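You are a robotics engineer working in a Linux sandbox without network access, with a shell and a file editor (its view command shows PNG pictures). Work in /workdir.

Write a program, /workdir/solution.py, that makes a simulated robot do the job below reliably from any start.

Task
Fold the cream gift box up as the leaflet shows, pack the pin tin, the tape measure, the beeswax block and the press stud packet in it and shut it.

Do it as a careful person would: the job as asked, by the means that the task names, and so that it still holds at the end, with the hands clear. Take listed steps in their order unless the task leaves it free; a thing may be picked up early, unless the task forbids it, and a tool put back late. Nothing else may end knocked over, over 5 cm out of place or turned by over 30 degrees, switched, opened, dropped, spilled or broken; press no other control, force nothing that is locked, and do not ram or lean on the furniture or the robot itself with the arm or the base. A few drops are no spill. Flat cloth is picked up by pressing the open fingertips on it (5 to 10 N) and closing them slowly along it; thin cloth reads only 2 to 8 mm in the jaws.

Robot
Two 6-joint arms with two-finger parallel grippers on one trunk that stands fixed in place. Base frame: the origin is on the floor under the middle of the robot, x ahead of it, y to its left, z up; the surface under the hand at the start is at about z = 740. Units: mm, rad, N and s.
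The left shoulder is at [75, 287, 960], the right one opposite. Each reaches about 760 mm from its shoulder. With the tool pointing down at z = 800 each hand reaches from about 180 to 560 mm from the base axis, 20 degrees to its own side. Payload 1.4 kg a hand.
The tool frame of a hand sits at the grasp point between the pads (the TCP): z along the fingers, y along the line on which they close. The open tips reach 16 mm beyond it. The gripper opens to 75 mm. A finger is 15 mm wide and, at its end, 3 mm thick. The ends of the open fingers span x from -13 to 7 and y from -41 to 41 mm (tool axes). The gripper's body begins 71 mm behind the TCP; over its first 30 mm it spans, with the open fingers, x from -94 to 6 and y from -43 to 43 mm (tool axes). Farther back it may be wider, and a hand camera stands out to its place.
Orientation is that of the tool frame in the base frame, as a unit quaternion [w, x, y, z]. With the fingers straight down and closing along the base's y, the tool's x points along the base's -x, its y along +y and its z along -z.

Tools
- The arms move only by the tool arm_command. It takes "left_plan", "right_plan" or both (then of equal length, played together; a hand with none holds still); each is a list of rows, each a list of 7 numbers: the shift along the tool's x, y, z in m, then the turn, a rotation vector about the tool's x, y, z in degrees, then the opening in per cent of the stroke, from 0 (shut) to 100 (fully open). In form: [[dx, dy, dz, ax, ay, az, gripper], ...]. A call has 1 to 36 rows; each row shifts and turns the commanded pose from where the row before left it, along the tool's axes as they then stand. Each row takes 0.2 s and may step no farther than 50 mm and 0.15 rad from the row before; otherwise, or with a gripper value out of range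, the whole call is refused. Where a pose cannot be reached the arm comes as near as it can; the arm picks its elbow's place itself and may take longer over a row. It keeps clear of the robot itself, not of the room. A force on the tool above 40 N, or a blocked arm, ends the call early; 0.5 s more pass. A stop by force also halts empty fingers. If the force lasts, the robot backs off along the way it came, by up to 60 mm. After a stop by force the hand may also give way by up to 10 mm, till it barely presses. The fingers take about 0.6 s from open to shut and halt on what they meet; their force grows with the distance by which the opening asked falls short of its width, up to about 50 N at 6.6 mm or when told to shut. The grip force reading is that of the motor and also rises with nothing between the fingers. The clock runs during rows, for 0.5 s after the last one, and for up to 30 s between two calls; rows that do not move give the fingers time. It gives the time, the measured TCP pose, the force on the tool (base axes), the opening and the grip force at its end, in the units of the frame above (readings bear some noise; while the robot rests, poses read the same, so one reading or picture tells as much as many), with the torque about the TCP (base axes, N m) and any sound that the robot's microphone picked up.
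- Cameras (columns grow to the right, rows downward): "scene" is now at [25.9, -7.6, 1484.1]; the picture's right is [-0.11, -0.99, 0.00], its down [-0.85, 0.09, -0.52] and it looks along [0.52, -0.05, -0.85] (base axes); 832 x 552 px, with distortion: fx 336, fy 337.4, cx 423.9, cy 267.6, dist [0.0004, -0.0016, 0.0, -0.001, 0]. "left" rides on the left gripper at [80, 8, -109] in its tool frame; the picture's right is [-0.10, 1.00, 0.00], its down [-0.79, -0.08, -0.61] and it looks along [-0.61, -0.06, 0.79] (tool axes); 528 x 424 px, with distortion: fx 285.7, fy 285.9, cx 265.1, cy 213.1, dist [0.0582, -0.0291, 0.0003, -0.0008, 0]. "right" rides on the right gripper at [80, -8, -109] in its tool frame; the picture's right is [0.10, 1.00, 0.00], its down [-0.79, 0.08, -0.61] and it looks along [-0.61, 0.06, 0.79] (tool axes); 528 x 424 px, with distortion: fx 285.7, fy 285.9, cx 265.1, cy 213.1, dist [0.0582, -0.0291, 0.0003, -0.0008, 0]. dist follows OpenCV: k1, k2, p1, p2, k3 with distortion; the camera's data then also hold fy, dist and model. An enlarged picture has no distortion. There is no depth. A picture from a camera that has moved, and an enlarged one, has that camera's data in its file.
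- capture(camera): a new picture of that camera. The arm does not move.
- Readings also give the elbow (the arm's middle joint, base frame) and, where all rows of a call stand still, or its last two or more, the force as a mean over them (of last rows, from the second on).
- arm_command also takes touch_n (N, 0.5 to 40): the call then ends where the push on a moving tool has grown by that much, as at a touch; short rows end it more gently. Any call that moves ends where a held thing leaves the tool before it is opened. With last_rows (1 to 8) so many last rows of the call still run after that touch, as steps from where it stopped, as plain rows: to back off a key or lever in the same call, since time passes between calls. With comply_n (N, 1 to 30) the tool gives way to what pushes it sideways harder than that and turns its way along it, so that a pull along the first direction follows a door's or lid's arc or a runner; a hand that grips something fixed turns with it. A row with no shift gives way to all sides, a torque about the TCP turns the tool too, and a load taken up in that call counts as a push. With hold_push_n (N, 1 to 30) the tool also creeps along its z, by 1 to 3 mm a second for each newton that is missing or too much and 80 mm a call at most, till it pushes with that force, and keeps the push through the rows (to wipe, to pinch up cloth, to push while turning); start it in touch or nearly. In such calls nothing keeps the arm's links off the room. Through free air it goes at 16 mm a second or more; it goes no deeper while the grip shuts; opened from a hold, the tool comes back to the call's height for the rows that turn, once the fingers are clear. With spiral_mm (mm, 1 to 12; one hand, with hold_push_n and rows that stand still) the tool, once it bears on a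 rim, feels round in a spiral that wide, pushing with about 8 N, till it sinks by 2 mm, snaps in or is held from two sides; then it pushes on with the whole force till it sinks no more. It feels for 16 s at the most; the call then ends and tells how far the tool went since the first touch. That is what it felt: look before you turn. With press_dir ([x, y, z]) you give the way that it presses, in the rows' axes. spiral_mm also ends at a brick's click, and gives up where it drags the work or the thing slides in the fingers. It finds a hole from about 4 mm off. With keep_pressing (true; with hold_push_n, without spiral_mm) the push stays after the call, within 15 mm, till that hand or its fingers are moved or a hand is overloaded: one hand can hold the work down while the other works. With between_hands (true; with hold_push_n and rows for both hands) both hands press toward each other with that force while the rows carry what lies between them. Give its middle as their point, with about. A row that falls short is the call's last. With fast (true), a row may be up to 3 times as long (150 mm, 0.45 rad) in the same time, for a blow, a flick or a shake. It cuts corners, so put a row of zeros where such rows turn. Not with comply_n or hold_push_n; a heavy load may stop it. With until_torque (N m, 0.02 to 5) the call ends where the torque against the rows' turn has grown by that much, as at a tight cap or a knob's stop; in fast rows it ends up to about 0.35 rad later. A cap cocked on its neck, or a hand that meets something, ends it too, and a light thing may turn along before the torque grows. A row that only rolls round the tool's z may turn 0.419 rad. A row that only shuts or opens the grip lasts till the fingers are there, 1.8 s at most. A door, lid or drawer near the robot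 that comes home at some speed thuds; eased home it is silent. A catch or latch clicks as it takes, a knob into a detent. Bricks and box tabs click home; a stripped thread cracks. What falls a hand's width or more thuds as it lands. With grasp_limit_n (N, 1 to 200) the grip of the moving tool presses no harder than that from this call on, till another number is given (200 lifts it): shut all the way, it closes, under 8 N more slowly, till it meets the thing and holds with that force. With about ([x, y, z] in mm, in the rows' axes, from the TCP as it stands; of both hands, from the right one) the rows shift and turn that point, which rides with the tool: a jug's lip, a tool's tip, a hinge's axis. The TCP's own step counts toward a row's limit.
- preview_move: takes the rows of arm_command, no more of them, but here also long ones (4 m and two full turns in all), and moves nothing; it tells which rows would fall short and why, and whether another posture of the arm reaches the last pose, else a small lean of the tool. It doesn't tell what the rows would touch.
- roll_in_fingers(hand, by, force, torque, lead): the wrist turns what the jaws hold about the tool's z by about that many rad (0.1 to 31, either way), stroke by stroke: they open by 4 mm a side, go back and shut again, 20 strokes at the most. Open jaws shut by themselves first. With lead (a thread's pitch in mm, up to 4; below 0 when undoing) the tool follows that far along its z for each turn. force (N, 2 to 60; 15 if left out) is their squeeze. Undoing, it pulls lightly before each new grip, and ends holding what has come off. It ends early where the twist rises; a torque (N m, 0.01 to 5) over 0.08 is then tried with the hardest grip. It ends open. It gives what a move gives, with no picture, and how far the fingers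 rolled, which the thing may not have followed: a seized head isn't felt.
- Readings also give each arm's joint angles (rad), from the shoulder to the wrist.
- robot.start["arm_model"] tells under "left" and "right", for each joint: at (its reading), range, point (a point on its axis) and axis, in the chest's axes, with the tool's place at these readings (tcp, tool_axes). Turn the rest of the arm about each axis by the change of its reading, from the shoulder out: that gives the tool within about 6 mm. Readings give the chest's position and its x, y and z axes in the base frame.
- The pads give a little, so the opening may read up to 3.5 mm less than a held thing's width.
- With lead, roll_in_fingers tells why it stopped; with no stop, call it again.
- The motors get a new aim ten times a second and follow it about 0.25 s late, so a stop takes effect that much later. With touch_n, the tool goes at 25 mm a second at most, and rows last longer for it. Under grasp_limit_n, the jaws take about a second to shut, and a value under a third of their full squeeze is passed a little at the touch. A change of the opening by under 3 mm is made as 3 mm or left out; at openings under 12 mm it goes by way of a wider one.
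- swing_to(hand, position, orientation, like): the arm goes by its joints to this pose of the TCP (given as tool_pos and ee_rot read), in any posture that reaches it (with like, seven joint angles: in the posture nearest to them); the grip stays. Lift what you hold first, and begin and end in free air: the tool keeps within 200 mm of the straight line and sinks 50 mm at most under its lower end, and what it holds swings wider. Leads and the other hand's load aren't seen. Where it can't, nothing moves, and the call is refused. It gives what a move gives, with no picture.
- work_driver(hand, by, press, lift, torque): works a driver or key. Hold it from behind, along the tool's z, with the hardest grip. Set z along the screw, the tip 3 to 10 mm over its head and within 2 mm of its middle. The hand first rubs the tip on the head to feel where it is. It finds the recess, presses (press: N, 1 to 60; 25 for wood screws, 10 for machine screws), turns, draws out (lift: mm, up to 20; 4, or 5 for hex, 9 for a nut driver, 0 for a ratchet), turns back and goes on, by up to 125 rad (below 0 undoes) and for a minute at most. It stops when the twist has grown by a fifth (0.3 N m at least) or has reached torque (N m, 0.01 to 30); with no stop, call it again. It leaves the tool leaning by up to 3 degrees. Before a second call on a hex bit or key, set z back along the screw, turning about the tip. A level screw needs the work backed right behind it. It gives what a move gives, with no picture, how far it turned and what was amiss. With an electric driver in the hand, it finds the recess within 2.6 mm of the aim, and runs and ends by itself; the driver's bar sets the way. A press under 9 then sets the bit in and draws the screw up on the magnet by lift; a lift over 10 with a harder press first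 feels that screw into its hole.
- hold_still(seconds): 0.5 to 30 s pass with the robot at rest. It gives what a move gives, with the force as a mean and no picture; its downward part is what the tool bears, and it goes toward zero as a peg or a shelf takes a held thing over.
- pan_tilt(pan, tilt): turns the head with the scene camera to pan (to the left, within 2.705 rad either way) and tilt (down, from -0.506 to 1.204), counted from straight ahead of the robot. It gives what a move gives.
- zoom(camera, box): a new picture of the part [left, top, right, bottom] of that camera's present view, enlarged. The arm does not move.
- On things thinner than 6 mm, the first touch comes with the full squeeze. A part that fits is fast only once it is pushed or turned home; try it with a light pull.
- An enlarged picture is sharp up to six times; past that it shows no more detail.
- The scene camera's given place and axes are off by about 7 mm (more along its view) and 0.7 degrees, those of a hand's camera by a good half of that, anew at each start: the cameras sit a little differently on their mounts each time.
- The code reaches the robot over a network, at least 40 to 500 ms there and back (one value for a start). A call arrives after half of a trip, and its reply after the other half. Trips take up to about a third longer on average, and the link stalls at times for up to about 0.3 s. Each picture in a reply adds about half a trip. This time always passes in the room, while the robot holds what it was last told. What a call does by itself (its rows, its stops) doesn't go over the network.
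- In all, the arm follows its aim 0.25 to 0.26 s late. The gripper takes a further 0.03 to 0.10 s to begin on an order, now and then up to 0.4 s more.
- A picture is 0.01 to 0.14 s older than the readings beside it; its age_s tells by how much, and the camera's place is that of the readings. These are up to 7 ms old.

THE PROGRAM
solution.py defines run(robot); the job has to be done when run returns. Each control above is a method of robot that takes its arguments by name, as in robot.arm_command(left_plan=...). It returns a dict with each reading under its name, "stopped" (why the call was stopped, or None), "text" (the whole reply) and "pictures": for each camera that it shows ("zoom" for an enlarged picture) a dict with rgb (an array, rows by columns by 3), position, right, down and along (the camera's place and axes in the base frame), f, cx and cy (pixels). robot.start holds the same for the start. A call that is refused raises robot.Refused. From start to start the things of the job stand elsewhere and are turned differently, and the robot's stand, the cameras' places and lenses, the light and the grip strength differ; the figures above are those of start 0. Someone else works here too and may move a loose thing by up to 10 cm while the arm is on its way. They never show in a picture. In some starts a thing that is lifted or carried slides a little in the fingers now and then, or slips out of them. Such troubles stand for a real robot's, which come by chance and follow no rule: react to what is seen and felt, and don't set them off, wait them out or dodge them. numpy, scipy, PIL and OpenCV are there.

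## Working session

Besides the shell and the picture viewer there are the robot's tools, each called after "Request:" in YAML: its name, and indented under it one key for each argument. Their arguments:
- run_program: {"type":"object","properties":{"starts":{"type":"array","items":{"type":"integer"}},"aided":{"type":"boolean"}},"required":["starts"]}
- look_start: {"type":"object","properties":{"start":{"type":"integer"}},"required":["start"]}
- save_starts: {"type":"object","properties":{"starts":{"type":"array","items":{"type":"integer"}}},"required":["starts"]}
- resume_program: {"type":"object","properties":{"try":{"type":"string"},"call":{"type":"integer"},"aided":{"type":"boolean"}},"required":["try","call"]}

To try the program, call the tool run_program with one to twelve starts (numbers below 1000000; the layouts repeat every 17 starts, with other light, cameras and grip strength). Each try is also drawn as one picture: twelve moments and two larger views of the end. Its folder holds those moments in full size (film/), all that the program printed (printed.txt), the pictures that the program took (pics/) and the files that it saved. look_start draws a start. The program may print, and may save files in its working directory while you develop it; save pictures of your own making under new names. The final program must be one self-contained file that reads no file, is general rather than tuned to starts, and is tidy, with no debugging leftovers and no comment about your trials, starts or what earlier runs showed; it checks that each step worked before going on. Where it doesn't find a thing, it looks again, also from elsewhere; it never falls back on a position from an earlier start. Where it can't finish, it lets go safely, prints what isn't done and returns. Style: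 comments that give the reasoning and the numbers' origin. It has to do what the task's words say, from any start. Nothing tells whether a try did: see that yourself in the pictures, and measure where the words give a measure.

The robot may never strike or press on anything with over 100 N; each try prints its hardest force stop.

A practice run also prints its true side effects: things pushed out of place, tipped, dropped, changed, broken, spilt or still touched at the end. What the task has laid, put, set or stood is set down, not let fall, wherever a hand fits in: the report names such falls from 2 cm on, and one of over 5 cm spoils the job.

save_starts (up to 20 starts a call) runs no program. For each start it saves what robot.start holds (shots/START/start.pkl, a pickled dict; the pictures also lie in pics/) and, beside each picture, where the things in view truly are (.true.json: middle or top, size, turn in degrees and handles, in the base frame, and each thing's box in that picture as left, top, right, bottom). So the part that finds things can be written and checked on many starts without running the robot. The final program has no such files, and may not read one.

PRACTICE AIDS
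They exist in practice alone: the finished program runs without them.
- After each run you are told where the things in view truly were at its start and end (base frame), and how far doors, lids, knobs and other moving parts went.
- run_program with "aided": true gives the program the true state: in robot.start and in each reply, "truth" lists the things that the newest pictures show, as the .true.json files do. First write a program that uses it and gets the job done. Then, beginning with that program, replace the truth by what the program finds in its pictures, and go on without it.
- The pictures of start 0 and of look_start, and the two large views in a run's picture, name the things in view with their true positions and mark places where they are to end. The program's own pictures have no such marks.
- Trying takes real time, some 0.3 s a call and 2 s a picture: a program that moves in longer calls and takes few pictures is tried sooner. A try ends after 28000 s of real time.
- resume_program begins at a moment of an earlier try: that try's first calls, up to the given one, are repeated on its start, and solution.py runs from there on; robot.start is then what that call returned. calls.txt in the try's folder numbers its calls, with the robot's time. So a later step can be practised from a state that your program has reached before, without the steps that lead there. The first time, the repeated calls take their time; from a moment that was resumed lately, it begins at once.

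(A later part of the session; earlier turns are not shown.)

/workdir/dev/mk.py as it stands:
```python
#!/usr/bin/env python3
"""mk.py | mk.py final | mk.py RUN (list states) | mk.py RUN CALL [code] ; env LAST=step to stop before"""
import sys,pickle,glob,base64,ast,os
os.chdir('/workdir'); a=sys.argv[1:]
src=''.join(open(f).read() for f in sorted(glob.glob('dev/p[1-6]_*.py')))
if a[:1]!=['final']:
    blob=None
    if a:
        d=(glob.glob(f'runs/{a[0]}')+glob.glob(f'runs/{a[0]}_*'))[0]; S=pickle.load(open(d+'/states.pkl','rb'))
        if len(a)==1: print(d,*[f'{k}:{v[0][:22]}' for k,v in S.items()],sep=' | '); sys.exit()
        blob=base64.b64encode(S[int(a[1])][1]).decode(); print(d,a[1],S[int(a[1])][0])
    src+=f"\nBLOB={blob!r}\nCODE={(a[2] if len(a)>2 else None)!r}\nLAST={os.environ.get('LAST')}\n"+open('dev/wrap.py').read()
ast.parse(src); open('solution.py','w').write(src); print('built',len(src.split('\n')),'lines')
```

```bash
cd /workdir && ls runs | tail -12 && cat dev/lg.sh && cat dev/p5_fold.py
```

```text
074_start9
075_start9
076_start0
076_start1
076_start10
076_start13
076_start2
076_start4
076_start5
076_start6
076_start7
076_start8
#!/bin/bash
# lg.sh RUN[_startN] [from to] : brief log (steps, looks, texts) or the calls from..to
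f=$(ls /workdir/runs/$1/log.txt /workdir/runs/$1_*/log.txt 2>/dev/null | head -1)
if [ -z "$2" ]; then grep -E "^(==|--|PRINT|   LOOK|   ITEMS|    find_item)|heard|reach|meet|blocked|force" $f | grep -vE "^   LOOK [^:]*$|raise |Trouble:" | sed -E 's/\[ */[/g; s/  */ /g; s/, cpu [0-9]+//; s/\. / /g; s/\.\]/]/g' | cut -c1-${W:-150}
else awk -v a=$2 -v b=$3 '$1+0>0{n=$1+0} n>=a&&n<=b' $f | grep -vE "^[0-9]+ [0-9]+ [a-z_]+ (zoom|capture) *$|^  File|^    [a-z]+[ .(]|^ +[~^]|^Traceback|Trouble:|^$" | sed -E 's/ f w/ w/g; s/\[ */[/g; s/  */ /g; s/\. / /g; s/\.\]/]/g; s/^([0-9]+) [0-9]+ /\1 /' | cut -c1-${W:-150}; fi

# ---------------------------------------------------------------- folding the tray

WALL_HANDS = {"near": "right", "far": "left"}
FRONT_WALL = 77.2       # v of the middle of the double front wall


def rest_angle(peak):
    """Where a crease comes to rest after being bent to `peak` degrees: it springs back by about half."""
    return 0.55 * (peak - 7.5)


def crease_torque(degrees):
    """N mm per mm of crease that it takes to hold a crease which has been bent before."""
    return 0.008 * degrees + 0.14


class TrayFolder(Workplace):
    """Steps 2 to 5 of the leaflet. One hand pins the base down while the other folds."""

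    def __init__(self, robot):
        super().__init__(robot)
        self.holder = None

    def hold(self, side, spot, R):
        """Pin the base to the table with shut fingertips, the wrist leant out of the other arm's way."""
        if self.holder == (side, spot):
            return
        self.release()
        for hand in SIDES:
            self.park(hand)
        self.look()
        if not self.placed(11, 5):
            self.slide_blank()
        self.go(side, self.at((*spot, 110), R, 0))
        self.look()
        self.go(side, self.at((*spot, 110), R), self.at((*spot, 12), R), speed=15, settle=True)
        self.go(side, self.at((*spot, 3), R), speed=3)
        # 14 N outweigh the few newtons that a fold takes; the soft wrist gives out at about 18.
        self.go(side, self.at((*spot, 3), R, push=-14 * Z), speed=3)
        self.holder = side, spot
        self.look()

    def release(self):
        if self.holder:
            side, self.holder = self.holder[0], None
            p = self.arms[side].pose()[0]
            self.go(side, Way(p + 2 * Z, push=NO_PUSH), Way(p + 110 * Z), speed=20)
            self.park(side)

    def scoop(self, side, u, edge, rolls=(0, 0)):
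        """Get a fingertip under an edge of the blank that lies flat on the table.

        The pad is pressed against the cut edge and raised, and friction takes the edge along. The first stroke
        leaves it a millimetre up; in the second the finger lies down under it. `rolls` tilt the hand sideways,
        upright and lying down, where the reach or the robot's stand asks for that.
        """
        arm, s = self.arms[side], 1 if side == "right" else -1
        pad, table = np.array([6.0 * (rolls[0] > 0), -30.0 * s, 16.0]), 0.0

        def way(beyond, z, lean=7):
            R = tool(0, lean, 90 * s) @ rot(Y, -np.interp(lean, [7, 30], rolls))
            return self.at((u, edge + s * beyond, table + z), R, 60, point=pad)

        self.go(side, way(-14, 80))
        # The soft arm is sent so far beyond the edge that it presses with 2.7 N, and its sag is made up for.
        give = arm.give(self.axes @ Y) @ self.axes
        beyond, sag = 4 + 2.7 * give[1], 0.5 * s * give[2] / give[1]
        strokes, deeper = 0, 0.0
        for _ in range(5):
            self.go(side, way(-9, 10), way(-8, 5), speed=8, settle=True)
            self.go(side, way(-6, -7), speed=2)
            # That felt for the table, which is not there where the blank overhangs it.
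            table = np.clip(self.where(side, pad)[2], -4.5, table + 1)
            self.go(side, way(0, -3 - deeper), way(10, -2 - deeper), way(beyond, (beyond - 10) * sag - 1 - deeper),
                    speed=3)
            if s * (self.where(side, pad)[1] - edge) < beyond / 2:
                strokes += 1
                self.go(side, way(beyond, 2.5 + beyond * sag), speed=1.2, rest=0)
                if strokes == 2:
                    break
            else:       # the pad has ridden over the edge
                deeper += 1.5
            self.go(side, way(0, 3), way(-8, 5), speed=3, rest=0)
        else:
            raise Trouble("the fingertip does not catch the blank's edge")
        for far, z, lean in ((beyond, 4, 15), (beyond, 7, 30), (beyond, 9, 45), (beyond + 7, 10, 50), (32, 12, 50)):
            self.go(side, way(far, z + min(beyond, 15) * sag, lean), speed=1.5, spin=0.08, rest=0)

    def lift_wall(self, wall):
        """Start a side wall's crease by one of its ears, which is much easier to scoop up than the wall."""
        side = WALL_HANDS[wall]
        arm, s = self.arms[side], 1 if side == "right" else -1
        ear = "near back ear" if wall == "near" else "far front ear"
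        raised, opened = self.frame(ear, {ear: 48}), self.angle(wall)     # so steep that the hand clears the table

        def way(slant, grip, above=0.0):
            return self.astride(raised, (-129 * s, -105 * s), 90 * s - slant, s, grip, above)

        def lifted(degrees):
            return carried(held, raised, self.frame(ear, {ear: 48, wall: degrees}))

        def on_ear(z):
            return self.at((-107 * s, -118 * s, z), tool(0, 30, 90 * s), 0)

        self.doubt([wall, ear], 12)
        self.scoop(side, *((-126, -136.3, (0, -7)) if wall == "near" else (122, 136.3, (10, 10))))
        slant = next((slant for slant in range(6, -25, -3) if arm.can(way(slant, 16))), 0)
        self.go(side, *[way(slant, grip, grip / 2 - 1) for grip in (55, 40, 28, 16)], speed=5)
        self.go(side, way(slant, 16), speed=5)
        gripped = self.shut(side)
        if gripped:
            held = Way(*arm.pose(), 0, NO_PUSH)
            peak = next((a for a in range(52, 20, -2) if arm.can(lifted(a + 2))), 20)
            self.go(side, *map(lifted, np.linspace(opened, peak, 8)[1:]), speed=8, spin=0.1)
            gripped = arm.width > 0.5
            self.go(side, *map(lifted, np.linspace(peak, rest_angle(peak - 2), 4)[1:]), speed=8, spin=0.1)
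            self.expect(wall, rest_angle(peak - 8), 2 if gripped else 8)
            self.expect(ear, 10, 6)
        self.go(side, Way(None, grip=24), rest=2)
        self.go(side, backed(arm.way, 45), backed(arm.way, 45, 20), speed=15)
        if gripped:
            # An ear left over 28 degrees up would dig into the table and jam the wall, so it is smoothed down
            # again. That is done close to the wall's crease, which then bears almost nothing.
            self.go(side, on_ear(65), on_ear(42), speed=15, settle=True)
            self.go(side, on_ear(3), speed=6, rest=15)
            self.go(side, on_ear(80), speed=15)

    def push_wall(self, wall, peak):
        """Push a started side wall far over the base with one pad, and keep it there while the crease sets."""
        side, s = WALL_HANDS[wall], 1 if wall == "far" else -1
        arm = self.arms[side]

        def pad(grip):
            return np.array([7.0, grip / 2, 16.0])

        def way(out, z, push=(0, 0)):
            # Wide jaws keep the inner finger off the wall while that is low; narrow ones keep the hands apart.
            # The right hand leans toward the robot, away from the left one, as soon as the stand leaves room.
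            grip, toward = 66 if out > -5 else 44, 90 * -s - np.interp(out, [20, 60], [20, 0] if s < 0 else [0, 0])
            return self.at((s * (96 + out), 25 * s, z), tool(-90 * s, 38 if s > 0 else 30, toward), grip,
                           (s * push[0], 0, push[1]), pad(grip))

        def felt():
            """How far the pad has got, and the wall's angle that this tells."""
            now = self.where(side, pad(arm.grip))[[0, 2]] * [s, 1] - [96, 0]
            return now, np.degrees(np.arccos(min(1, (now[0] - 1) / 55))) if now[0] > 1 else bearing(now - [1, CARD])

        angle, force, bias, done = self.angle(wall), 0.5, np.zeros(2), []
        ears = [f"{wall} {end} ear" for end in ("front", "back")]
        self.doubt([wall, *ears], 30)
        out, z = 55 * cs(angle - 8)[0] + 9, np.clip(55 * cs(angle)[1] - 16, 5, 43)
        self.go(side, way(out, 85))
        self.go(side, way(out, z), speed=15, settle=True)
        if angle < 50:
            # Pressed on the wall's edge with 2.4 N, the pad takes it along its arc by friction.
            below, force = 55 * cs(angle)[1] - z, 2.4
            arc = [55 * cs(a) + [1, -below] for a in np.linspace(angle, 58, 6)]
            self.go(side, way(*arc[0]), *[way(*arc[0], (-part * force, 0)) for part in (0.3, 0.6, 1)], speed=4, rest=2)
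            self.go(side, *[way(*spot, (-force, 0)) for spot in arc[1:]], speed=3)
            angle = felt()[1]
        goal = angle
        for _ in range(20):
            # Up to the upright the pad rubs under the wall's edge; from there it bears 42 mm up the wall.
            before, goal = goal, min(angle + 13, peak)
            wanted = (np.array([55 * cs(goal)[0] + 1, np.clip(55 * cs(goal)[1] - 13, 5, 43)]) if goal < 90
                      else 42 * cs(goal) + [1, CARD])
            normal = cs(max(goal, 80) + 90)
            force += 0.02 * (goal - before)
            done.append((goal, way(*wanted + bias, force * normal)))
            self.go(side, done[-1][1], speed=8)
            # How far the pad lags tells the force that is missing.
            now, reached = felt()
            angle, lag, direction = max(angle, reached), wanted - now, self.axes @ [s * normal[0], 0, normal[1]]
            force = np.clip(force + 0.6 * (lag @ normal) / (direction @ arm.give(direction)), 0, 9)
            bias = np.clip(bias + 0.5 * (lag - normal * (lag @ normal)), -8, 8)
            if angle > peak - 2:
                break
        self.rig.wait(20)       # gains about 10 degrees
        back = [step._replace(p=step.p + 3 * Z) for goal, step in done[::-1] if goal > 100]
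        self.go(side, *back, way(0, 48), way(12, 85), speed=10)
        self.expect(wall, rest_angle(angle) + 10, 8)
        for ear in ears:
            self.expect(ear, -25, 15)       # the table has levered them outward

    def side_wall(self, wall):
        if wall == "near":
            self.hold("left", (30, 45), tool(-20, 33, -65))
        else:
            self.goal = self.later_goal
            self.hold("right", (-30, -45), tool(0, 28, 55))
        peak = 156
        for _ in range(7):
            if self.angle(wall) < 9:
                self.lift_wall(wall)
            else:
                self.push_wall(wall, peak)
                peak = min(peak + 6, 170)
            self.park(WALL_HANDS[wall])
            self.look()
            # A wall that leans out would not stop the front wall.
            if self.angle(wall) > 87:
                return
        raise Trouble(f"the {wall} side wall does not stay up")

    def fold_ear(self, side, ear, peak, wait):
        """Sweep an ear in with the pads, then pinch it toward its wall so that it springs back to square."""
        wall, end, _ = ear.split()
        arm, su, sv = self.arms[side], 1 if wall == "far" else -1, 1 if end == "front" else -1

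        def way(spot, z, grip, finger, R, push=(0, 0)):
            """A pad (finger 1: the outer one) at a spot given outward from the corner, along v and inward along u."""
            return self.at((su * (96 + z * cs(self.angle(wall))[0] - spot[1]), sv * (77.3 + spot[0]), z), R, grip,
                           (-su * push[1], sv * push[0], 0), np.array([-6, finger * su * sv * grip / 2, 16]))

        def force(degrees, radius):
            return 62 * crease_torque(degrees) / radius * cs(degrees + 90)

        def low(spot, z, push=(0, 0)):
            # Tilted so that the pad's end touches first, but not toward the robot's stand while that is near.
            tilt = 6 if wall == "far" else np.interp(spot[1], [-40, -10], [0, -9])
            return way(spot, z, 70, 1, rot(Y, tilt) @ tool(-90 * sv, 38), push)

        def swept(degrees):
            # Past the corner the outer finger closes onto the wall's outside and takes the ear's pull.
            return way(38 * cs(degrees), 30, 62 if degrees < 105 else 38 * cs(degrees)[1] - 1, -1, R,
                       force(degrees, 38) * [1, degrees < 90])

        self.doubt([ear], 40)
        if self.angle(ear) < 40:
            # Pushed near its foot the ear folds; pushed at its top it would tip the wall.
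            spot = 30, min(-14, 59 * cs(self.angle(ear))[1] - 12)
            self.go(side, low(spot, 75))
            self.go(side, low(spot, 15), speed=15, settle=True)
            for stroke in ((-15, 0, 15, 30), (45, 60), (75, 90)):
                self.go(side, *[low(42 * cs(a), 15, force(a, 44)) for a in stroke], speed=6)
            self.go(side, *[low(42 * cs(a), 15) for a in (70, 50, 35)], low((40, 24), 75), speed=12)
        R = tool(-90 * sv, 33 if ear == "far front ear" else 30)
        self.expect(wall, 90, 1.5)
        self.go(side, way((50, 28), 75, 62, -1, R))
        self.go(side, way((50, 28), 30, 62, -1, R), speed=15, settle=True)
        for stroke in ((60, 75, 90, 104), (110,), (122, 135)):
            self.go(side, *map(swept, stroke), speed=6, rest=2)
        grips = np.linspace(arm.way.grip, 2 * CARD + 38 * np.tan(np.radians(180 - peak)), 4)[1:]
        self.go(side, *[way((-38, grip), 30, grip, -1, R, (-0.6, 0)) for grip in grips], speed=5, rest=3)
        self.rig.wait(wait)
        self.go(side, *[backed(swept(a), 0) for a in (135, 122, 110)], speed=8)
        self.go(side, *[backed(swept(a), 0) for a in (95, 70)], way((16, 36), 85, 62, -1, R), speed=10)
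        self.expect(ear, 90, 15)

    def ear(self, ear):
        side = "left" if "front" in ear else "right"
        if side == "right":
            self.hold("left", (0, 60), tool(-20, 33, -65))
        else:
            self.hold("right", (-15, -45), tool(10, 28, 70))
        for peak, wait, least in ((161, 6, 84), (163, 8, 78), (165, 15, 72)):
            self.fold_ear(side, ear, peak, wait)
            self.park(side)
            self.look()
            # An ear that stands out over the next wall's crease would keep that wall down.
            if self.angle(ear) > least:
                return
        raise Trouble(f"the {ear} does not stay in")

    def front_way(self, v, z, lean, grip, finger, push=(0, 0), u=0):
        """A pad of the left hand (finger 1: the outer one) at the front wall, the jaws closing along v."""
        return self.at((u, v, z), tool(0, lean, -90), grip, (0, *push), np.array([0, finger * grip / 2, 16]))

    def inner_face(self, front, top, along):
        """The v and z of a spot on the inner wall's underside, and the way to push it; `top` is its two creases."""
< truncated lines 290-338 >
..."left", way(80, z, 0, 25, 1, (-1.5, -force)), speed=5, rest=2)
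            if self.where("left")[2] < 8:
                break
        for grip in (20, 16, 12, 8, 4, 0):
            self.go("left", way(80, 5, 0, grip, 1, (-1.5, -2)), speed=5, rest=2)

    def lock_tabs(self):
        """Pinch the double wall so lightly that the inner layer can slide, and draw it down into the slots."""
        arm, way, clicks = self.arms["left"], self.front_way, self.rig.clicks
        for u, squeeze in ((0, 7), (0, 12), (-35, 7), (35, 7)):
            self.rig.let_go("left", 14)
            self.go("left", way(85, 14, 0, 14, 1, u=u), speed=8, rest=2)
            self.go("left", way(FRONT_WALL, 14, 0, 0, 0, u=u), speed=8, rest=10, squeeze=squeeze)
            if not 4 < arm.width < 9:       # two layers of card and the ears between them
                break
            for force in (5, 10, 15):
                self.go("left", way(FRONT_WALL, 12, 0, 0, 0, (0, -force), u), speed=4, rest=3)
            if self.rig.clicks >= 2:
                break
        self.rig.let_go("left", 24)
        self.go("left", way(88, 10, 0, 24, 1, u=u), way(88, 90, 0, 24, 1, u=u), speed=15)

    def inner_wall(self):
        self.hold("right", (-15, -45), tool(10, 28, 70))
        self.roll_inner_wall()
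        self.lock_tabs()
        for crease in CREASES:
            if crease in ("near", "far", "front", "rim", "inner") or "ear" in crease.split():
                self.expect(crease, 90, 1.5)
        if self.rig.clicks < 2:
            raise Trouble("the tabs have not clicked into their slots")
        self.release()
        self.park("left")
        self.look()


# ---------------------------------------------------------------- the lid

# For each panel of the lid: where the jaws take it and the fingers' heading, on the flat blank; how far it is
# bent, and for how long; the back wall's angle and the tray's y and turn from the beginning to the end of that.
# Tray and back wall move along so that the right wrist stays within its range and off its own shoulder.
# The flap is bent only a little: its spring against the front wall is what keeps the lid shut.
TRAY_X = 365.0
Bend = namedtuple("Bend", "spot pointing peak wait least back start end")
BENDS = {
    "near wing": Bend((-128, -254), 68, 164, 15, 83, 24, (-50, 16), (-50, -6)),
    "far wing": Bend((127, -255), 86, 161, 15, 83, 58, (-10, -32), (-10, -32)),
    "flap": Bend((0, -312), 62, 110, 0, 45, 32, (-70, -8), (-70, -8)),
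}


class LidFolder(Workplace):
    """Steps 6 to 8 of the leaflet. The left hand holds and turns the tray by its front wall."""

    def __init__(self, robot):
        super().__init__(robot)
        self.has_tray = False

    def take_tray(self):
        if not self.has_tray:
            R = tool(0, 0, -90)
            self.go("left", self.at((0, FRONT_WALL, 100), R, 36))
            self.look()
            self.go("left", self.at((0, FRONT_WALL, 100), R), self.at((0, FRONT_WALL, 18), R), speed=15, settle=True)
            self.has_tray = self.shut("left", 25)
            if not self.has_tray:
                raise Trouble("the front wall is not between the fingers")
            self.look()

    def leave_tray(self):
        if self.has_tray:
            self.has_tray = False
            self.rig.let_go("left", 24)
            self.go("left", backed(self.arms["left"].way, 70), speed=15)
            self.park("left")

    def tray_way(self, place=None, tilt=0.0):
        """The left hand's way point for another place or tilt of the tray."""
        way = carried(self.arms["left"].way, self.frame("base"), self.frame("base", {"base": tilt}, place))
        return way._replace(push=NO_PUSH)

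    def move_tray(self, y, degrees):
        self.take_tray()
        goal = place_of(TRAY_X, y, degrees)
        for _ in range(3):
            if np.linalg.norm((self.place - goal)[:2]) < 8 and abs(self.place[2] - goal[2]) < 0.06:
                return
            self.go("left", *map(self.tray_way, np.linspace(self.place, goal, 5)), speed=8, spin=0.06, rest=2,
                    settle=True)
            self.est.forget(PLACE, [4, 4, 0.03], goal)
            self.look()
        raise Trouble("the tray does not follow the hand")

    def raise_lid(self):
        """Tip the tray so that the right hand gets under the flap, and raise back wall and lid by it."""
        pad = np.array([0.0, -37.0, 16.0])

        def under(v, z):
            return self.at((0, v, z), tool(0, 50, 90), 74, point=pad)

        def lifted(back, lid, force=0.0):
            R, t = self.frame("flap", {"back": back, "lid": lid, "flap": lid / 6})
            return self.at((R @ [0, -305, -1] + t - self.origin) @ self.axes, tool(0, 50, 90) @ rot(Y, -min(back, 20)),
                           74, force * R[:, 2] @ self.axes, pad)

        self.move_tray(-110, -12)
        for _ in range(3):
            self.doubt(["back"], 15)
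            self.go("right", under(-353, 90))
            self.go("right", under(-346, 6), speed=15, settle=True)
            level = self.tray_way()
            self.go("left", self.tray_way(tilt=8), speed=4, spin=0.04, rest=2)
            self.go("right", under(-301, 8), speed=8)
            self.go("left", level, level._replace(push=-12 * Z), speed=4, spin=0.04)
            self.go("right", *[lifted(a, min(0.7 * a, 11), 0.8) for a in (6, 12, *range(20, 90, 10))],
                    lifted(90, 15, 0.8), speed=12)
            self.rig.wait(5)
            self.go("right", *[lifted(a, (a - 40) / 4.5) for a in (80, 70, 60, 50, 42)], speed=15)
            self.go("right", backed(self.arms["right"].way, 70), speed=15)
            self.go("left", level, speed=4)
            self.expect("back", 30, 14)
            self.expect("lid", 6, 3)
            self.park("right")
            self.look()
            if self.angle("back") > 25:
                return
        raise Trouble("the back wall does not come up")

    def eased(self, way):
        """A way point of the right hand, rolled about the jaws' axis as little as brings it into reach."""
        ways = (way._replace(R=way.R @ rot(Y, degrees)) for degrees in (0, 10, -10, 20, -20, 30, -30))
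        return next(filter(self.arms["right"].can, ways), way)

    def bend(self, panel, more):
        """Take a wing or the flap between the jaws and swing it about its crease."""
        arm, plan = self.arms["right"], BENDS[panel]
        peak, swing = plan.peak + more, np.subtract(plan.end, plan.start)

        def share(degrees):
            return np.clip((degrees - 30) / 100, 0, 1)

        def place(degrees):
            return here + place_of(0, *swing) * (share(degrees) - share(first))

        def way(degrees, place, grip=None):
            angles = {panel: degrees, "back": np.interp(degrees, [90, peak], [back, plan.back])}
            return self.astride(self.frame(panel, angles, place), plan.spot, plan.pointing, 1, grip)

        self.move_tray(*plan.start + swing * share(self.angle(panel)))
        here, first, back = self.place, self.angle(panel), self.angle("back")
        self.doubt([panel], 30)
        self.doubt(["back", "lid", "flap"], 6)      # these are carried along, or brushed by the hand
        self.go("right", self.eased(backed(way(first, here, 44), 50)), speed=20)
        self.go("right", way(first, here), speed=12, settle=True)
        if self.shut("right"):
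            # Steps this small are one row each for both hands, which keeps them in time.
            stroke, rest = np.linspace(first, peak, 34)[1:], rest_angle(peak) + (5 if plan.wait else 2)
            self.rig.move(speed=20, spin=0.13, right=[way(a, place(a)) for a in stroke],
                          left=[self.tray_way(place(a)) for a in stroke])
            self.est.x[PLACE] = place(peak)
            if plan.wait:
                self.rig.wait(plan.wait)
            self.go("right", *[way(a, place(peak)) for a in np.linspace(peak, rest, 8)[1:]], speed=10, spin=0.1)
            self.expect(panel, rest, 8)
        self.go("right", Way(None, grip=24), rest=2)
        self.go("right", self.eased(backed(arm.way, 50)), speed=15)

    def lid_panel(self, panel):
        for more in (0, 4, 8):
            self.bend(panel, more)
            self.park("right")
            self.look()
            if self.angle(panel) > BENDS[panel].least:
                return
        raise Trouble(f"the lid's {panel} does not stay folded")

    def behind_lid(self, degrees, along=80, force=0.0):
        """The right hand's shut tips on the lid's outside; `degrees` runs from 0, flat open, to 180, shut."""
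        back = min(90, degrees - np.interp(degrees, [20, 60, 104], [4, 8, 14]))
        normal = cs(90 - degrees)
        spot = [-79.6, CARD / 2] + 55 * cs(180 - back) + along * cs(180 - degrees) - 2 * normal
        return self.at((0, *spot), tool(0, 50, 90), 0, (0, *force * normal))

    def lid_corner(self, rise, flap, force=0.7, thrust=0.0, up=0.0, wider=0.0):
        """The left hand astride the corner of lid and flap: one pad 23 mm up the lid, one 33 mm down the flap."""
        corner = [-79.6, 56.5] + 151.4 * cs(rise)
        a = corner - 23 * cs(rise) + cs(rise + 90)
        b = corner + 33 * cs(rise - flap) + cs(rise - flap + 90)
        return self.at((0, *(a + b) / 2 + [0, up]), tool(0, -bearing(b - a), -90), np.linalg.norm(b - a) + wider,
                       (0, *force * cs(rise - 90) - thrust * cs(rise)))

    def lid_rise(self, lid, flap):
        """Look at the nearly shut box, with the lid's and the flap's creases expected near these angles."""
        self.expect("back", 88, 2)
        self.expect("lid", lid, 12)
        self.expect("flap", flap, 14)
        self.look()
        return 180 - self.angle("back") - self.angle("lid")

    def swing_lid(self):
        """Bring the lid over till its wings are inside the side walls; the left hand keeps the tray from sliding."""
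        def before_wall(v, z):
            return self.at((0, v, z), tool(0, 45, -90), 0)

        self.go("left", before_wall(105, 110))
        self.look()
        self.go("left", before_wall(105, 80), before_wall(92, 48), speed=15, settle=True)
        self.go("left", before_wall(82, 48), speed=3)
        opened = self.angle("back") + self.angle("lid")
        if opened < 70:
            beneath = [backed(self.behind_lid(opened, along), 0, up) for along, up in ((175, 55), (175, -25), (135, -20))]
            self.go("right", *beneath[:2], speed=20, settle=True)
            self.go("right", beneath[2], speed=8)
        else:
            self.go("right", self.behind_lid(opened - 25), speed=20, settle=True)
        self.go("right", *[self.behind_lid(a, np.interp(a, [30, 95], [135, 80]), np.interp(a, [30, 110], [0.5, 2]))
                           for a in np.linspace(min(opened, 135), 142, 16)], speed=9)
        # The box slides a little against the soft hand, so the last bit is done by sight.
        degrees = 150
        for _ in range(5):
            self.go("right", self.behind_lid(degrees, force=2), speed=6, rest=2)
            rise = self.lid_rise(62, 60)
            if abs(rise - 29) < 4:
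                break
            degrees += np.clip(0.6 * (rise - 29), -4, 4)
        else:
            raise Trouble("the lid does not come over")
        # The push is now steep enough for the table's friction to hold the box.
        self.go("left", before_wall(95, 48), speed=4)
        self.go("left", before_wall(115, 55), before_wall(140, 190), speed=20)
        if abs(self.lid_rise(62, 60) - 29) > 8:
            raise Trouble("the box has slid from under the lid")

    def tuck_flap(self):
        """Pinch the flap under the lid, lower it behind the front wall, and hand the lid over to the right hand."""
        def behind_wall(v, z, force=0.0):
            return self.at((0, v, z), tool(0, 50, 90), 0, force * Y)

        corner = self.lid_corner
        above = corner(28, 62, 0, up=60)
        self.go("left", above._replace(p=above.p + 20 * self.axes[:, 1], R=self.axes @ tool(0, 25, -90)), speed=20)
        self.go("left", corner(28, 66, 0, up=26, wider=4), speed=10, settle=True)
        self.go("left", corner(28, 66, 0.5, wider=2), speed=5, rest=2)
        # The pads would slide off the corner unless they are thrust onto it; the right hand takes that thrust.
        self.go("right", backed(self.arms["right"].way, 20), behind_wall(-110, 95), speed=12)
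        self.lid_rise(62, 64)
        self.go("right", behind_wall(-105, 70), behind_wall(-96, 44), speed=12, settle=True)
        self.go("right", behind_wall(-82, 44, 0.3), speed=3)
        for rise, flap, thrust in ((28, 76, 1.5), (28, 86, 2.5), (28, 97, 3), (28, 108, 3),
                                   (22, 108, 2.5), (17, 108, 2.5), (13, 108, 2.5), (13, 108, 0)):
            self.rig.move(left=[corner(rise, flap, thrust=thrust)], right=[behind_wall(-82, 44, thrust)],
                          speed=4.5, rest=2)
        self.go("right", behind_wall(-95, 50), behind_wall(-95, 90), self.behind_lid(150), self.behind_lid(158),
                speed=12)
        self.go("right", self.behind_lid(165, force=1), speed=5, rest=2)
        loose = corner(13, 108, 0, wider=6)
        self.go("left", loose, backed(loose, 50), speed=8, rest=2)
        self.lid_rise(78, 95)
        if self.angle("flap") < 73:     # it has sprung out again; pressing the lid now would flatten it
            raise Trouble("the flap is not behind the front wall")

    def press_lid(self):
        def over_wall(z, force=0.0):
            return self.at((0, 60, z), tool(0, 30, -90), 0, -force * Z)

        for degrees in (173, 179):
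            self.go("right", self.behind_lid(degrees, force=2.5), speed=4, rest=2)
        self.go("left", over_wall(90))
        self.go("left", over_wall(66), speed=10, settle=True)
        for force in (3, 7):
            self.go("left", over_wall(57, force), speed=5, rest=2)
        way = self.arms["right"].way
        self.go("right", backed(way, 0, 10), backed(way, 90), speed=12)
        self.go("left", over_wall(60), over_wall(150), speed=8)

    def shut_lid(self):
        if self.angle("back") > 70:     # an attempt has failed, and the lid has probably sprung open again
            for crease, degrees in (("back", 42), ("lid", rest_angle(self.angle("lid"))), ("flap", 58)):
                self.expect(crease, degrees, 12)
            self.look()
        off = self.place - place_of(TRAY_X, *BENDS["flap"].end)
        if np.linalg.norm(off[:2]) > 35 or abs(off[2]) > 0.2:
            self.move_tray(*BENDS["flap"].end)
            self.leave_tray()
        self.swing_lid()
        self.tuck_flap()
        self.press_lid()
        for side in SIDES:
            self.park(side)
        self.rig.wait(5)        # a lid that does not hold has risen by then
        if self.lid_rise(80, 88) > 6.5:
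            raise Trouble("the lid does not stay shut")
```

View /workdir/runs/076_start8/film.png

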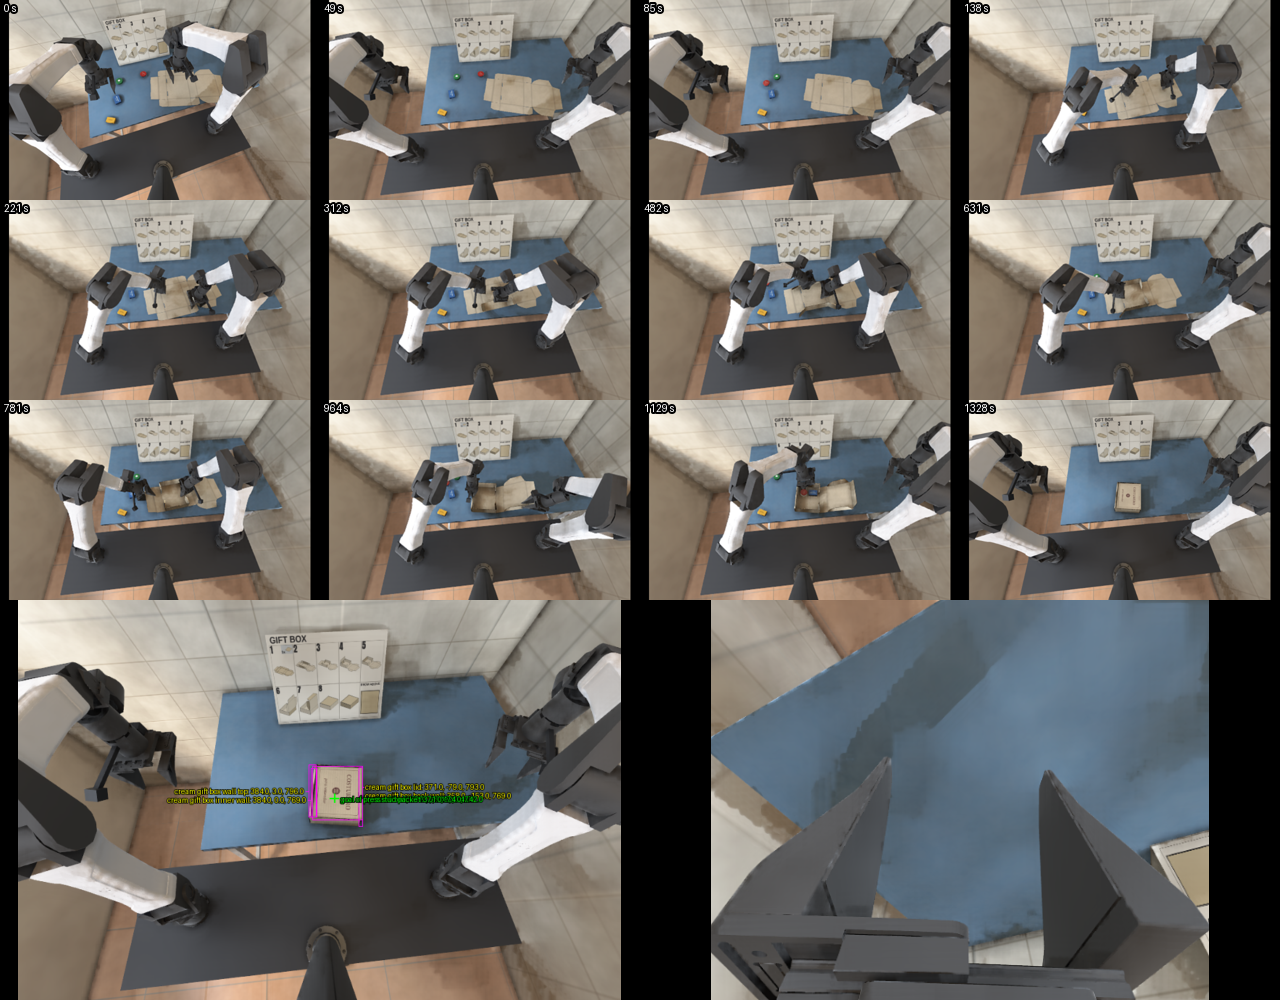

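```bash
cd /workdir && python3 dev/mk.py final; grep -rIl -iE "UTC" runs 2>/dev/null | head; ls runs/076_start0; dev/lg.sh 076_start0 | tail -42
```

```text
built 1878 lines
runs/070_start1/solution.py
runs/075_start9/solution.py
runs/069_start1/solution.py
runs/027_start1/solution.py
calls.txt
film
film.png
joints.pkl
log.txt
looks.pkl
pics
printed.txt
solution.py
states.pkl
 LOOK [380.9 -108.9 10.3] d[3.9 0.1 -0.7] nbe:95>93/92
 LOOK [380.8 -108.9 10.3] d[3.8 0.1 -0.7] nbe:93>92/92
 LOOK [380.7 -108.9 10.3] d[3.7 0.1 -0.7] nbe:92>92/92
-- fold_ear left near front ear 161 6 (call 336)
 LOOK [380.7 -108.7 10.2] d[3.7 0.3 -0.8] nfe:90>97/95 nbe:92>92/92
== STEP 11 fold in the far front ear (call 357)
-- fold_ear left far front ear 161 6 (call 357)
 LOOK [380 -108.7 10.4] d[4 0.3 -0.6] ffe:90>102/95 nfe:97>97/95 nbe:92>92/92
== STEP 12 fold up the front wall (call 380)
 LOOK [379.4 -109 10.5] d[3.4 -0 -0.5] front:30>38/36 ffe:102>105/95 nfe:97>93/95 nbe:92>93/92
== STEP 13 roll the inner wall over and lock its tabs (call 399)
-- roll_inner_wall (call 399)
-- lock_tabs (call 423)
430 837 lock_tabs L[0 79 0] e[-0.2 1.3 -12.3] f[0 0 -15] w6.4 heard: click, click
== STEP 14 fold up the back wall with the lid (call 437)
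 LOOK [367.7 -114.3 -10.9] d[4.7 -1.3 0.1] tilt1.0 back:30>36/90 lid:6>-1/0
== STEP 15 fold in the lid's near wing (call 465)
-- bend near wing 0 (call 465)
 LOOK [364.2 -46.7 -7.2] d[4.2 0.3 -0.2] back:35>28/29 lid:-0>-0/-0 flap:-0>-8/-9 nw:91>96/90
== STEP 16 fold in the lid's far wing (call 478)
-- bend far wing 0 (call 478)
 LOOK [374.1 -12.6 -28.2] d[4.1 -0.6 -0.2] nw:96>90/90
 LOOK [373.5 -12.6 -28.1] d[4.5 -0.6 -1.1] tilt1.0 nw:90>87/90
PRINT Trying to fold in the lid's far wing: the left hand is held up by something
-- stand_back (call 492)
== STEP 16 fold in the lid's far wing (call 498)
-- bend far wing 0 (call 498)
 LOOK [368.4 -15.9 -26.6] d[4.4 0.1 -0.6] nw:87>89/90
 LOOK [368.5 -16.7 -26.4] d[4.5 0.3 -0.4] nw:89>89/90
 LOOK [372.3 -15.2 -27.7] d[4.3 -0.2 -0.7] nw:89>91/90
 LOOK [372.3 -15 -27.8] d[3.3 -0 -0.8] nw:91>90/90
 LOOK [372.9 -14.9 -28.1] d[3.9 0.1 -1.1] tilt1.0 nw:90>90/90
PRINT Trying to fold in the lid's far wing: the tray does not follow the hand
-- stand_back (call 521)
== STEP 16 fold in the lid's far wing (call 527)
-- bend far wing 0 (call 527)
 LOOK [375.9 -3.5 -27.3] d[3.9 0.5 -1.3] nw:90>92/90
 LOOK [374.8 -6.3 -27.2] d[3.8 -0.3 -1.2] nw:92>92/90
 LOOK [379.3 -12.9 -29.5] d[3.3 -0.9 -1.5] tilt2.0 nw:92>86/90
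PRINT Trying to fold in the lid's far wing: the left hand is held up by something
-- stand_back (call 544)
PRINT Not done: fold in the lid's far wing; fold in the lid's flap; let go of the tray; pack the four things; shut the lid
```

```bash
cd /workdir && cat dev/p1_base.py
```

```text
import re
from collections import namedtuple
from functools import partial

import cv2
import numpy as np
from scipy.spatial.transform import Rotation

X, Y, Z = np.eye(3)
SIDES = ("left", "right")
DOWN = np.diag([-1.0, 1.0, -1.0])       # fingers straight down, camera toward the robot
TIP = np.array([0.0, 0.0, 16.0])        # middle of the fingers' ends in the tool frame
TABLE_Z = 740.0
TRUNK = np.array([150.0, 845.0])        # x and z of the front top edge of the robot's stand


class Trouble(Exception):
    """A step did not work and could not be put right."""


def unit(v):
    return np.asarray(v, float) / np.linalg.norm(v)


def turn(vector):
    """Rotation matrix of a rotation vector in rad."""
    return cv2.Rodrigues(np.asarray(vector, float))[0]


def rot(axis, degrees):
    return turn(unit(axis) * np.radians(degrees))


def rotvec(matrix):
    return Rotation.from_matrix(matrix).as_rotvec()


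def from_quat(q):
    return Rotation.from_quat([q[1], q[2], q[3], q[0]]).as_matrix()


def cs(degrees):
    return np.array([np.cos(np.radians(degrees)), np.sin(np.radians(degrees))])


def bearing(vector):
    return np.degrees(np.arctan2(vector[1], vector[0]))


def heading(degrees):
    return np.r_[cs(degrees), 0.0]


def tool(yaw, lean=0.0, toward=None):
    """Fingers down with their slanted side facing `yaw`, then leant so that the tips lead to `toward`."""
    return rot(np.cross(heading(yaw if toward is None else toward), Z), lean) @ rot(Z, yaw) @ DOWN


# ---------------------------------------------------------------- arms

# A way point: where the fingertips truly go, the opening in mm and the force that they exert there.
Way = namedtuple("Way", "p R grip push", defaults=(None, None, None))

JOINTS = [0, 1, 3, 4, 5, 6]             # the third of the seven listed joints is fixed
# Dry friction keeps each joint this far (rad) behind its command, and the gears have this much play.
DEAD_BAND = np.array([0.007, 0.022, 0.016, 0.014, 0.012, 0.012])
SAG = np.array([0.0, 0.0, -0.006, 0.001, 0.0, 0.0])     # the same from the forearm's weight, whichever way it goes
BACKLASH = np.array([0.003, 0.001, 0.0008, 0.001, 0.0025, 0.001])
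STIFFNESS = np.array([80.0, 80.0, 80.0, 10.0, 10.0, 10.0])      # N m / rad


class Arm:
    """Kinematics of one arm, and the command that its joints hold."""

    def __init__(self, start, side):
        model = start["arm_model"][side]
        chest = np.array(start["chest position"])
        self.side = side
        self.q0 = np.array(model["at"])[JOINTS]
        self.limits = np.array(model["range"])[JOINTS]
        self.points = np.array(model["point"])[JOINTS] + chest
        self.axes = np.array([unit(a) for a in np.array(model["axis"])[JOINTS]])
        self.R0 = Rotation.from_matrix(np.array(model["tool_axes"]).T).as_matrix()
        self.tip0 = np.array(model["tcp"]) + chest + self.R0 @ TIP
        self.offset = np.zeros(6)       # true joint angles less the read ones, found from pictures
        self.lead = SAG + [-DEAD_BAND, DEAD_BAND]       # command less reading, going down and going up
        self.grip = start[side + "_width"]
        self.read(start)
        self.reset()

    def read(self, reply):
        q = np.array(reply[self.side + "_joint angles"])[JOINTS]
        # The tool's place is given more finely than the angles, so it refines them.
        p, R, J, _ = self.fk(q)
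        miss = np.array(reply[self.side + "_tool_pos"]) + R @ TIP - p
        self.q = q + J[:3].T @ np.linalg.solve(J[:3] @ J[:3].T + 1e4 * np.eye(3), miss)
        self.width = reply[self.side + "_width"]
        self.force = np.array(reply[self.side + "_contact_force"])

    def reset(self):
        """Take the measured pose as the commanded one, as the robot does after a stop."""
        self.command = self.q.copy()
        self.relax()

    def relax(self):
        """Aim at where the arm stands, so that it bears on nothing."""
        self.aim = self.q.copy()        # the reading that is wanted, plus what the push adds
        self.drag = np.zeros(6)         # -1 .. 1: the way in which each joint last went
        self.way = Way(*self.pose(), self.grip, np.zeros(3))

    def fk(self, q):
        """Fingertips' place, tool axes, Jacobian and joint places."""
        R, t, points, axes = np.eye(3), np.zeros(3), [], []
        for point, axis, angle in zip(self.points, self.axes, q - self.q0):
            points.append(R @ point + t)
            axes.append(R @ axis)
            step = turn(axis * angle)
            t = t + R @ (point - step @ point)
            R = R @ step
        p, points, axes = R @ self.tip0 + t, np.array(points), np.array(axes)
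        return p, R @ self.R0, np.vstack([np.cross(axes, p - points).T, axes.T]), points

    def ik(self, p, R, q):
        """Joint angles for a pose, from q on, or None."""
        weight = np.array([1, 1, 1, 200, 200, 200.0])
        for _ in range(40):
            p1, R1, J, _ = self.fk(q)
            miss = np.r_[p - p1, cv2.Rodrigues(R @ R1.T)[0].ravel()] * weight
            if np.abs(miss).max() < 0.02:
                return q
            J = J * weight[:, None]
            step = np.linalg.solve(J.T @ J + 25 * np.eye(6), J.T @ miss)
            q = q + step * min(1.0, 0.4 / np.abs(step).max())
        return None

    def true_q(self, offset=None):
        return self.q + (self.offset if offset is None else offset) - BACKLASH * self.drag

    def pose(self):
        """Where the fingertips truly are."""
        return self.fk(self.true_q())[:2]

    def miss(self):
        return np.linalg.norm(self.pose()[0] - self.way.p)

    def can(self, way):
        """Whether a pose is in reach, elbow up, with the hand camera clear of the trunk and the shoulder."""
        q = self.ik(way.p, way.R, self.aim + self.offset)
        if q is None or q[2] < 0.6:
            return False
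        camera = way.p + way.R @ (np.array([86.0, 0.0, -116.0]) - TIP)
        return (np.all(np.abs(q - self.offset - self.limits.mean(1)) < np.ptp(self.limits, axis=1) / 2 - 0.08)
                and np.linalg.norm(np.maximum(camera[[0, 2]] - TRUNK, 0)) > 32
                and np.linalg.norm((camera - self.points[0])[:2]) > 90)

    def radial(self, p):
        """Heading and distance of a place from the shoulder."""
        d = p[:2] - self.points[0][:2]
        return bearing(d), np.linalg.norm(d)

    def give(self, direction):
        """The tips' yield, mm per N, under a force along a direction."""
        J = self.fk(self.q)[2][:3]
        return J @ (J / STIFFNESS).T @ direction / 1000

    def steps(self, ways, speed, spin):
        """The way points cut into rows of at most `speed` mm and `spin` rad."""
        rows, a = [], self.way
        for way in ways:
            b = Way(*(old if new is None else new for old, new in zip(a, way)))
            d = rotvec(a.R.T @ b.R)
            n = int(np.ceil(max(np.linalg.norm(b.p - a.p) / speed, np.linalg.norm(d) / spin,
                                np.linalg.norm(b.push - a.push) / 5.0, 1.0)))
            rows += [Way(a.p + (b.p - a.p) * k, a.R @ turn(d * k), b.grip, a.push + (b.push - a.push) * k)
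                     for k in np.arange(1, n + 1) / n]
            a = b
        return rows

    def commands(self, rows):
        """For each row (command, aim, drag): the command leads the wanted angles by the dead band."""
        out, aim, drag, q = [], self.aim, self.drag, self.aim + self.offset
        for way in rows:
            q = self.ik(way.p, way.R, q)
            if q is None:
                raise Trouble(f"the {self.side} hand cannot reach {np.round(way.p)}")
            new = q - self.offset + self.fk(q)[2][:3].T @ way.push / 1000 / STIFFNESS
            drag = np.clip(drag + (new - aim) / 0.002, -1, 1)
            aim = new
            lead = np.abs(drag) * np.where(drag > 0, self.lead[1], self.lead[0])
            command = aim + lead + BACKLASH * drag
            if np.any(command < self.limits[:, 0]) or np.any(command > self.limits[:, 1]):
                raise Trouble(f"the {self.side} arm would pass a joint's end at {np.round(way.p)}")
            out.append((command, aim, drag))
        return out

    def row(self, q_from, q_to, grip):
        (p0, R0), (p1, R1) = self.fk(q_from)[:2], self.fk(q_to)[:2]
        shift = R0.T @ (p1 - R1 @ TIP - p0 + R0 @ TIP) / 1000
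        opening = np.clip(grip / 0.75, 0, 100)
        return [float(x) for x in (*shift, *np.degrees(rotvec(R0.T @ R1)), opening)]


def row_share(row):
    """A row's size as a share of the largest allowed one (50 mm, 0.15 rad, less a margin)."""
    return max(np.linalg.norm(row[:3]) / 0.048, np.linalg.norm(row[3:6]) / 8.3)


class Rig:
    """Moves both hands along way points."""

    def __init__(self, robot):
        self.robot = robot
        self.arms = {side: Arm(robot.start, side) for side in SIDES}
        self.clicks = 0

    def note(self, reply):
        self.clicks += str(reply.get("heard")).count("click")
        for arm in self.arms.values():
            arm.read(reply)
        return reply

    def move(self, speed=30.0, spin=0.12, rest=1, squeeze=None, settle=False, **ways):
        """Go along the way points, `speed` mm and `spin` rad a row at most, and stand for `rest` rows."""
        tracks = {side: self.arms[side].steps(w, speed, spin) for side, w in ways.items()}
        count = max(map(len, tracks.values())) + rest
        tracks = {side: t + t[-1:] * (count - len(t)) for side, t in tracks.items()}
        arms = {side: self.arms[side] for side in tracks}
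        plans = {side: arms[side].commands(t) for side, t in tracks.items()}
        done = 0
        while done < count:
            rows, owners = {side: [] for side in arms}, []
            for i in range(done, count):
                # Where joints turn round, the command jumps across their dead bands: split such rows.
                parts = int(max(row_share(arm.row(arm.command, plans[s][i][0], 0)) for s, arm in arms.items())) + 1
                if len(owners) + parts > 36:
                    break
                owners += [i] * parts
                for side, arm in arms.items():
                    qs = np.linspace(arm.command, plans[side][i][0], parts + 1)
                    rows[side] += [arm.row(a, b, tracks[side][i].grip) for a, b in zip(qs, qs[1:])]
                    arm.command, arm.aim, arm.drag = plans[side][i]
                    arm.way, arm.grip = tracks[side][i], tracks[side][i].grip
            limit, squeeze = {"grasp_limit_n": squeeze} if squeeze else {}, None
            reply = self.note(self.robot.arm_command(**{side + "_plan": r for side, r in rows.items()}, **limit))
            stop, done = reply["stopped"] or "", owners[-1] + 1
            short = re.search(r".*(out of reach|would meet).*", reply["text"])
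            if "left the tool" in stop:
                # Card that is only steered between the fingers ends calls this way too: carry on.
                # Any stop sets both arms' commands back, so the other arm has to be told again too.
                for side, arm in self.arms.items():
                    if side not in arms:
                        arms[side], tracks[side] = arm, [arm.way] * count
                        plans[side] = [(arm.command, arm.aim, arm.drag)] * count
                    arm.command = arm.q.copy()
                row = re.search(r"row (\d+)", stop)
                done = min(owners[min(int(row[1]), len(owners)) - 1 if row else -1] + 1, count - 1)
            elif stop or short:
                for arm in self.arms.values() if stop else arms.values():
                    arm.reset()
                raise Trouble(stop or short[0])
        if settle:
            self.settle(*ways)

    def wait(self, seconds):
        self.note(self.robot.hold_still(seconds=seconds))

    def let_go(self, side, opening):
        """Take the load off the arm first, so that it does not spring away when the jaws open."""
        self.arms[side].relax()
        self.move(rest=0, **{side: [Way(None)]})
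        self.move(rest=3, squeeze=200, **{side: [Way(None, grip=opening)]})

    def settle(self, *sides, within=1.5):
        """In free air: learn the dead bands from what is left over, till the tips are where they should be."""
        arms = [self.arms[side] for side in sides]
        leads, shifts = {arm: arm.lead.copy() for arm in arms}, dict.fromkeys(arms, 0.0)
        for _ in range(3):
            late = [arm for arm in arms if arm.miss() > within]
            if not late:
                return
            for arm in late:
                left_over = arm.aim - (arm.q - BACKLASH * arm.drag)
                if np.any(np.abs(left_over) > 2 * DEAD_BAND + 0.01):
                    # Too much for friction: the robot's command is not where it was thought to be.
                    arm.command, shifts[arm] = arm.command - left_over, shifts[arm] + left_over
                    continue
                for j in np.flatnonzero(np.abs(left_over) > 0.001):
                    if abs(arm.drag[j]) == 1:
                        k = int(arm.drag[j] > 0)
                        arm.lead[k, j] += 0.4 * left_over[j]
                    if left_over[j] * arm.drag[j] > 0 or abs(left_over[j]) > 0.003:
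                        arm.drag[j] = np.sign(left_over[j])
                arm.lead = SAG + np.clip(arm.lead - SAG, *(np.outer(k, DEAD_BAND) for k in ([-1.6, 0.5], [-0.5, 1.6])))
            self.move(rest=1, **{arm.side: [Way(None)] for arm in late})
        for arm in arms:
            if arm.miss() > 11:     # it was not in free air, so what was learnt is wrong
                arm.lead, arm.command = leads[arm], arm.command + shifts[arm]
                raise Trouble(f"the {arm.side} hand is held up by something")
```

```bash
cd /workdir && sed -n 286,342p dev/p5_fold.py
```

```text
            self.expect("front", 30, 14)
            self.park("left")
            self.look()
            if self.angle("front") > 22:
                return
        raise Trouble("the front wall does not come up")

    def roll_inner_wall(self):
        """Push the front wall against the side walls, and roll the inner wall over the ears down to the floor."""
        arm, way = self.arms["left"], self.front_way
        self.go("left", way(200, 110, 45, 8, -1))
        self.go("left", way(200, 42, 45, 8, -1), way(185, 42, 45, 8, -1), speed=15, settle=True)
        faces = {a: self.inner_face(a, (a - 35) / 5.3, 30) for a in (35, 45, 57, 69, 80, 88)}
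        self.go("left", *[way(*spot + [3, 0], 45, 8, -1, normal * (0.019 * a + 0.17))
                          for a, (spot, normal) in faces.items()], speed=6, rest=2)
        force, angle, goal = 2.0, 10, 10
        for _ in range(26):
            before, goal = goal, min(angle + 14, 135)
            force += 0.02 * (goal - before)
            (v, z), normal = self.inner_face(90, goal, 34)
            lean = np.interp(goal, [10, 90, 135], [45, 15, 0])
            # The outer finger stays just outside the front wall, and the push always keeps that wall up.
            grip = np.clip((81 - v) / cs(lean)[0], 6, 60) if goal >= 85 else np.interp(goal, [10, 50], [8, 50])
            push = min(force * normal[0], -1.5), force * normal[1]
            self.go("left", way(v + 3 * (goal < 80), z, lean, grip, -1, push), speed=6)
            now = self.where("left", np.array([0, -arm.width / 2, 16]))[1:]
            angle = max(angle, bearing((now[1] - 57.5, 77.8 - now[0])) + 2)
            direction = self.axes @ np.r_[0, normal]
            force = np.clip(force + 0.6 * ((v, z) - now) @ normal / (direction @ arm.give(direction)), 0, 14)
            if angle > 122:
                break
        else:
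            raise Trouble("the inner wall does not roll over")
        for z, force in ((28, 7), (18, 8), (10, 8), (5, 8), (5, 12)):
            self.go("left", way(80, z, 0, 25, 1, (-1.5, -force)), speed=5, rest=2)
            if self.where("left")[2] < 8:
                break
        for grip in (20, 16, 12, 8, 4, 0):
            self.go("left", way(80, 5, 0, grip, 1, (-1.5, -2)), speed=5, rest=2)

    def lock_tabs(self):
        """Pinch the double wall so lightly that the inner layer can slide, and draw it down into the slots."""
        arm, way, clicks = self.arms["left"], self.front_way, self.rig.clicks
        for u, squeeze in ((0, 7), (0, 12), (-35, 7), (35, 7)):
            self.rig.let_go("left", 14)
            self.go("left", way(85, 14, 0, 14, 1, u=u), speed=8, rest=2)
            self.go("left", way(FRONT_WALL, 14, 0, 0, 0, u=u), speed=8, rest=10, squeeze=squeeze)
            if not 4 < arm.width < 9:       # two layers of card and the ears between them
                break
            for force in (5, 10, 15):
                self.go("left", way(FRONT_WALL, 12, 0, 0, 0, (0, -force), u), speed=4, rest=3)
            if self.rig.clicks >= 2:
                break
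        self.rig.let_go("left", 24)
        self.go("left", way(88, 10, 0, 24, 1, u=u), way(88, 90, 0, 24, 1, u=u), speed=15)

    def inner_wall(self):
```

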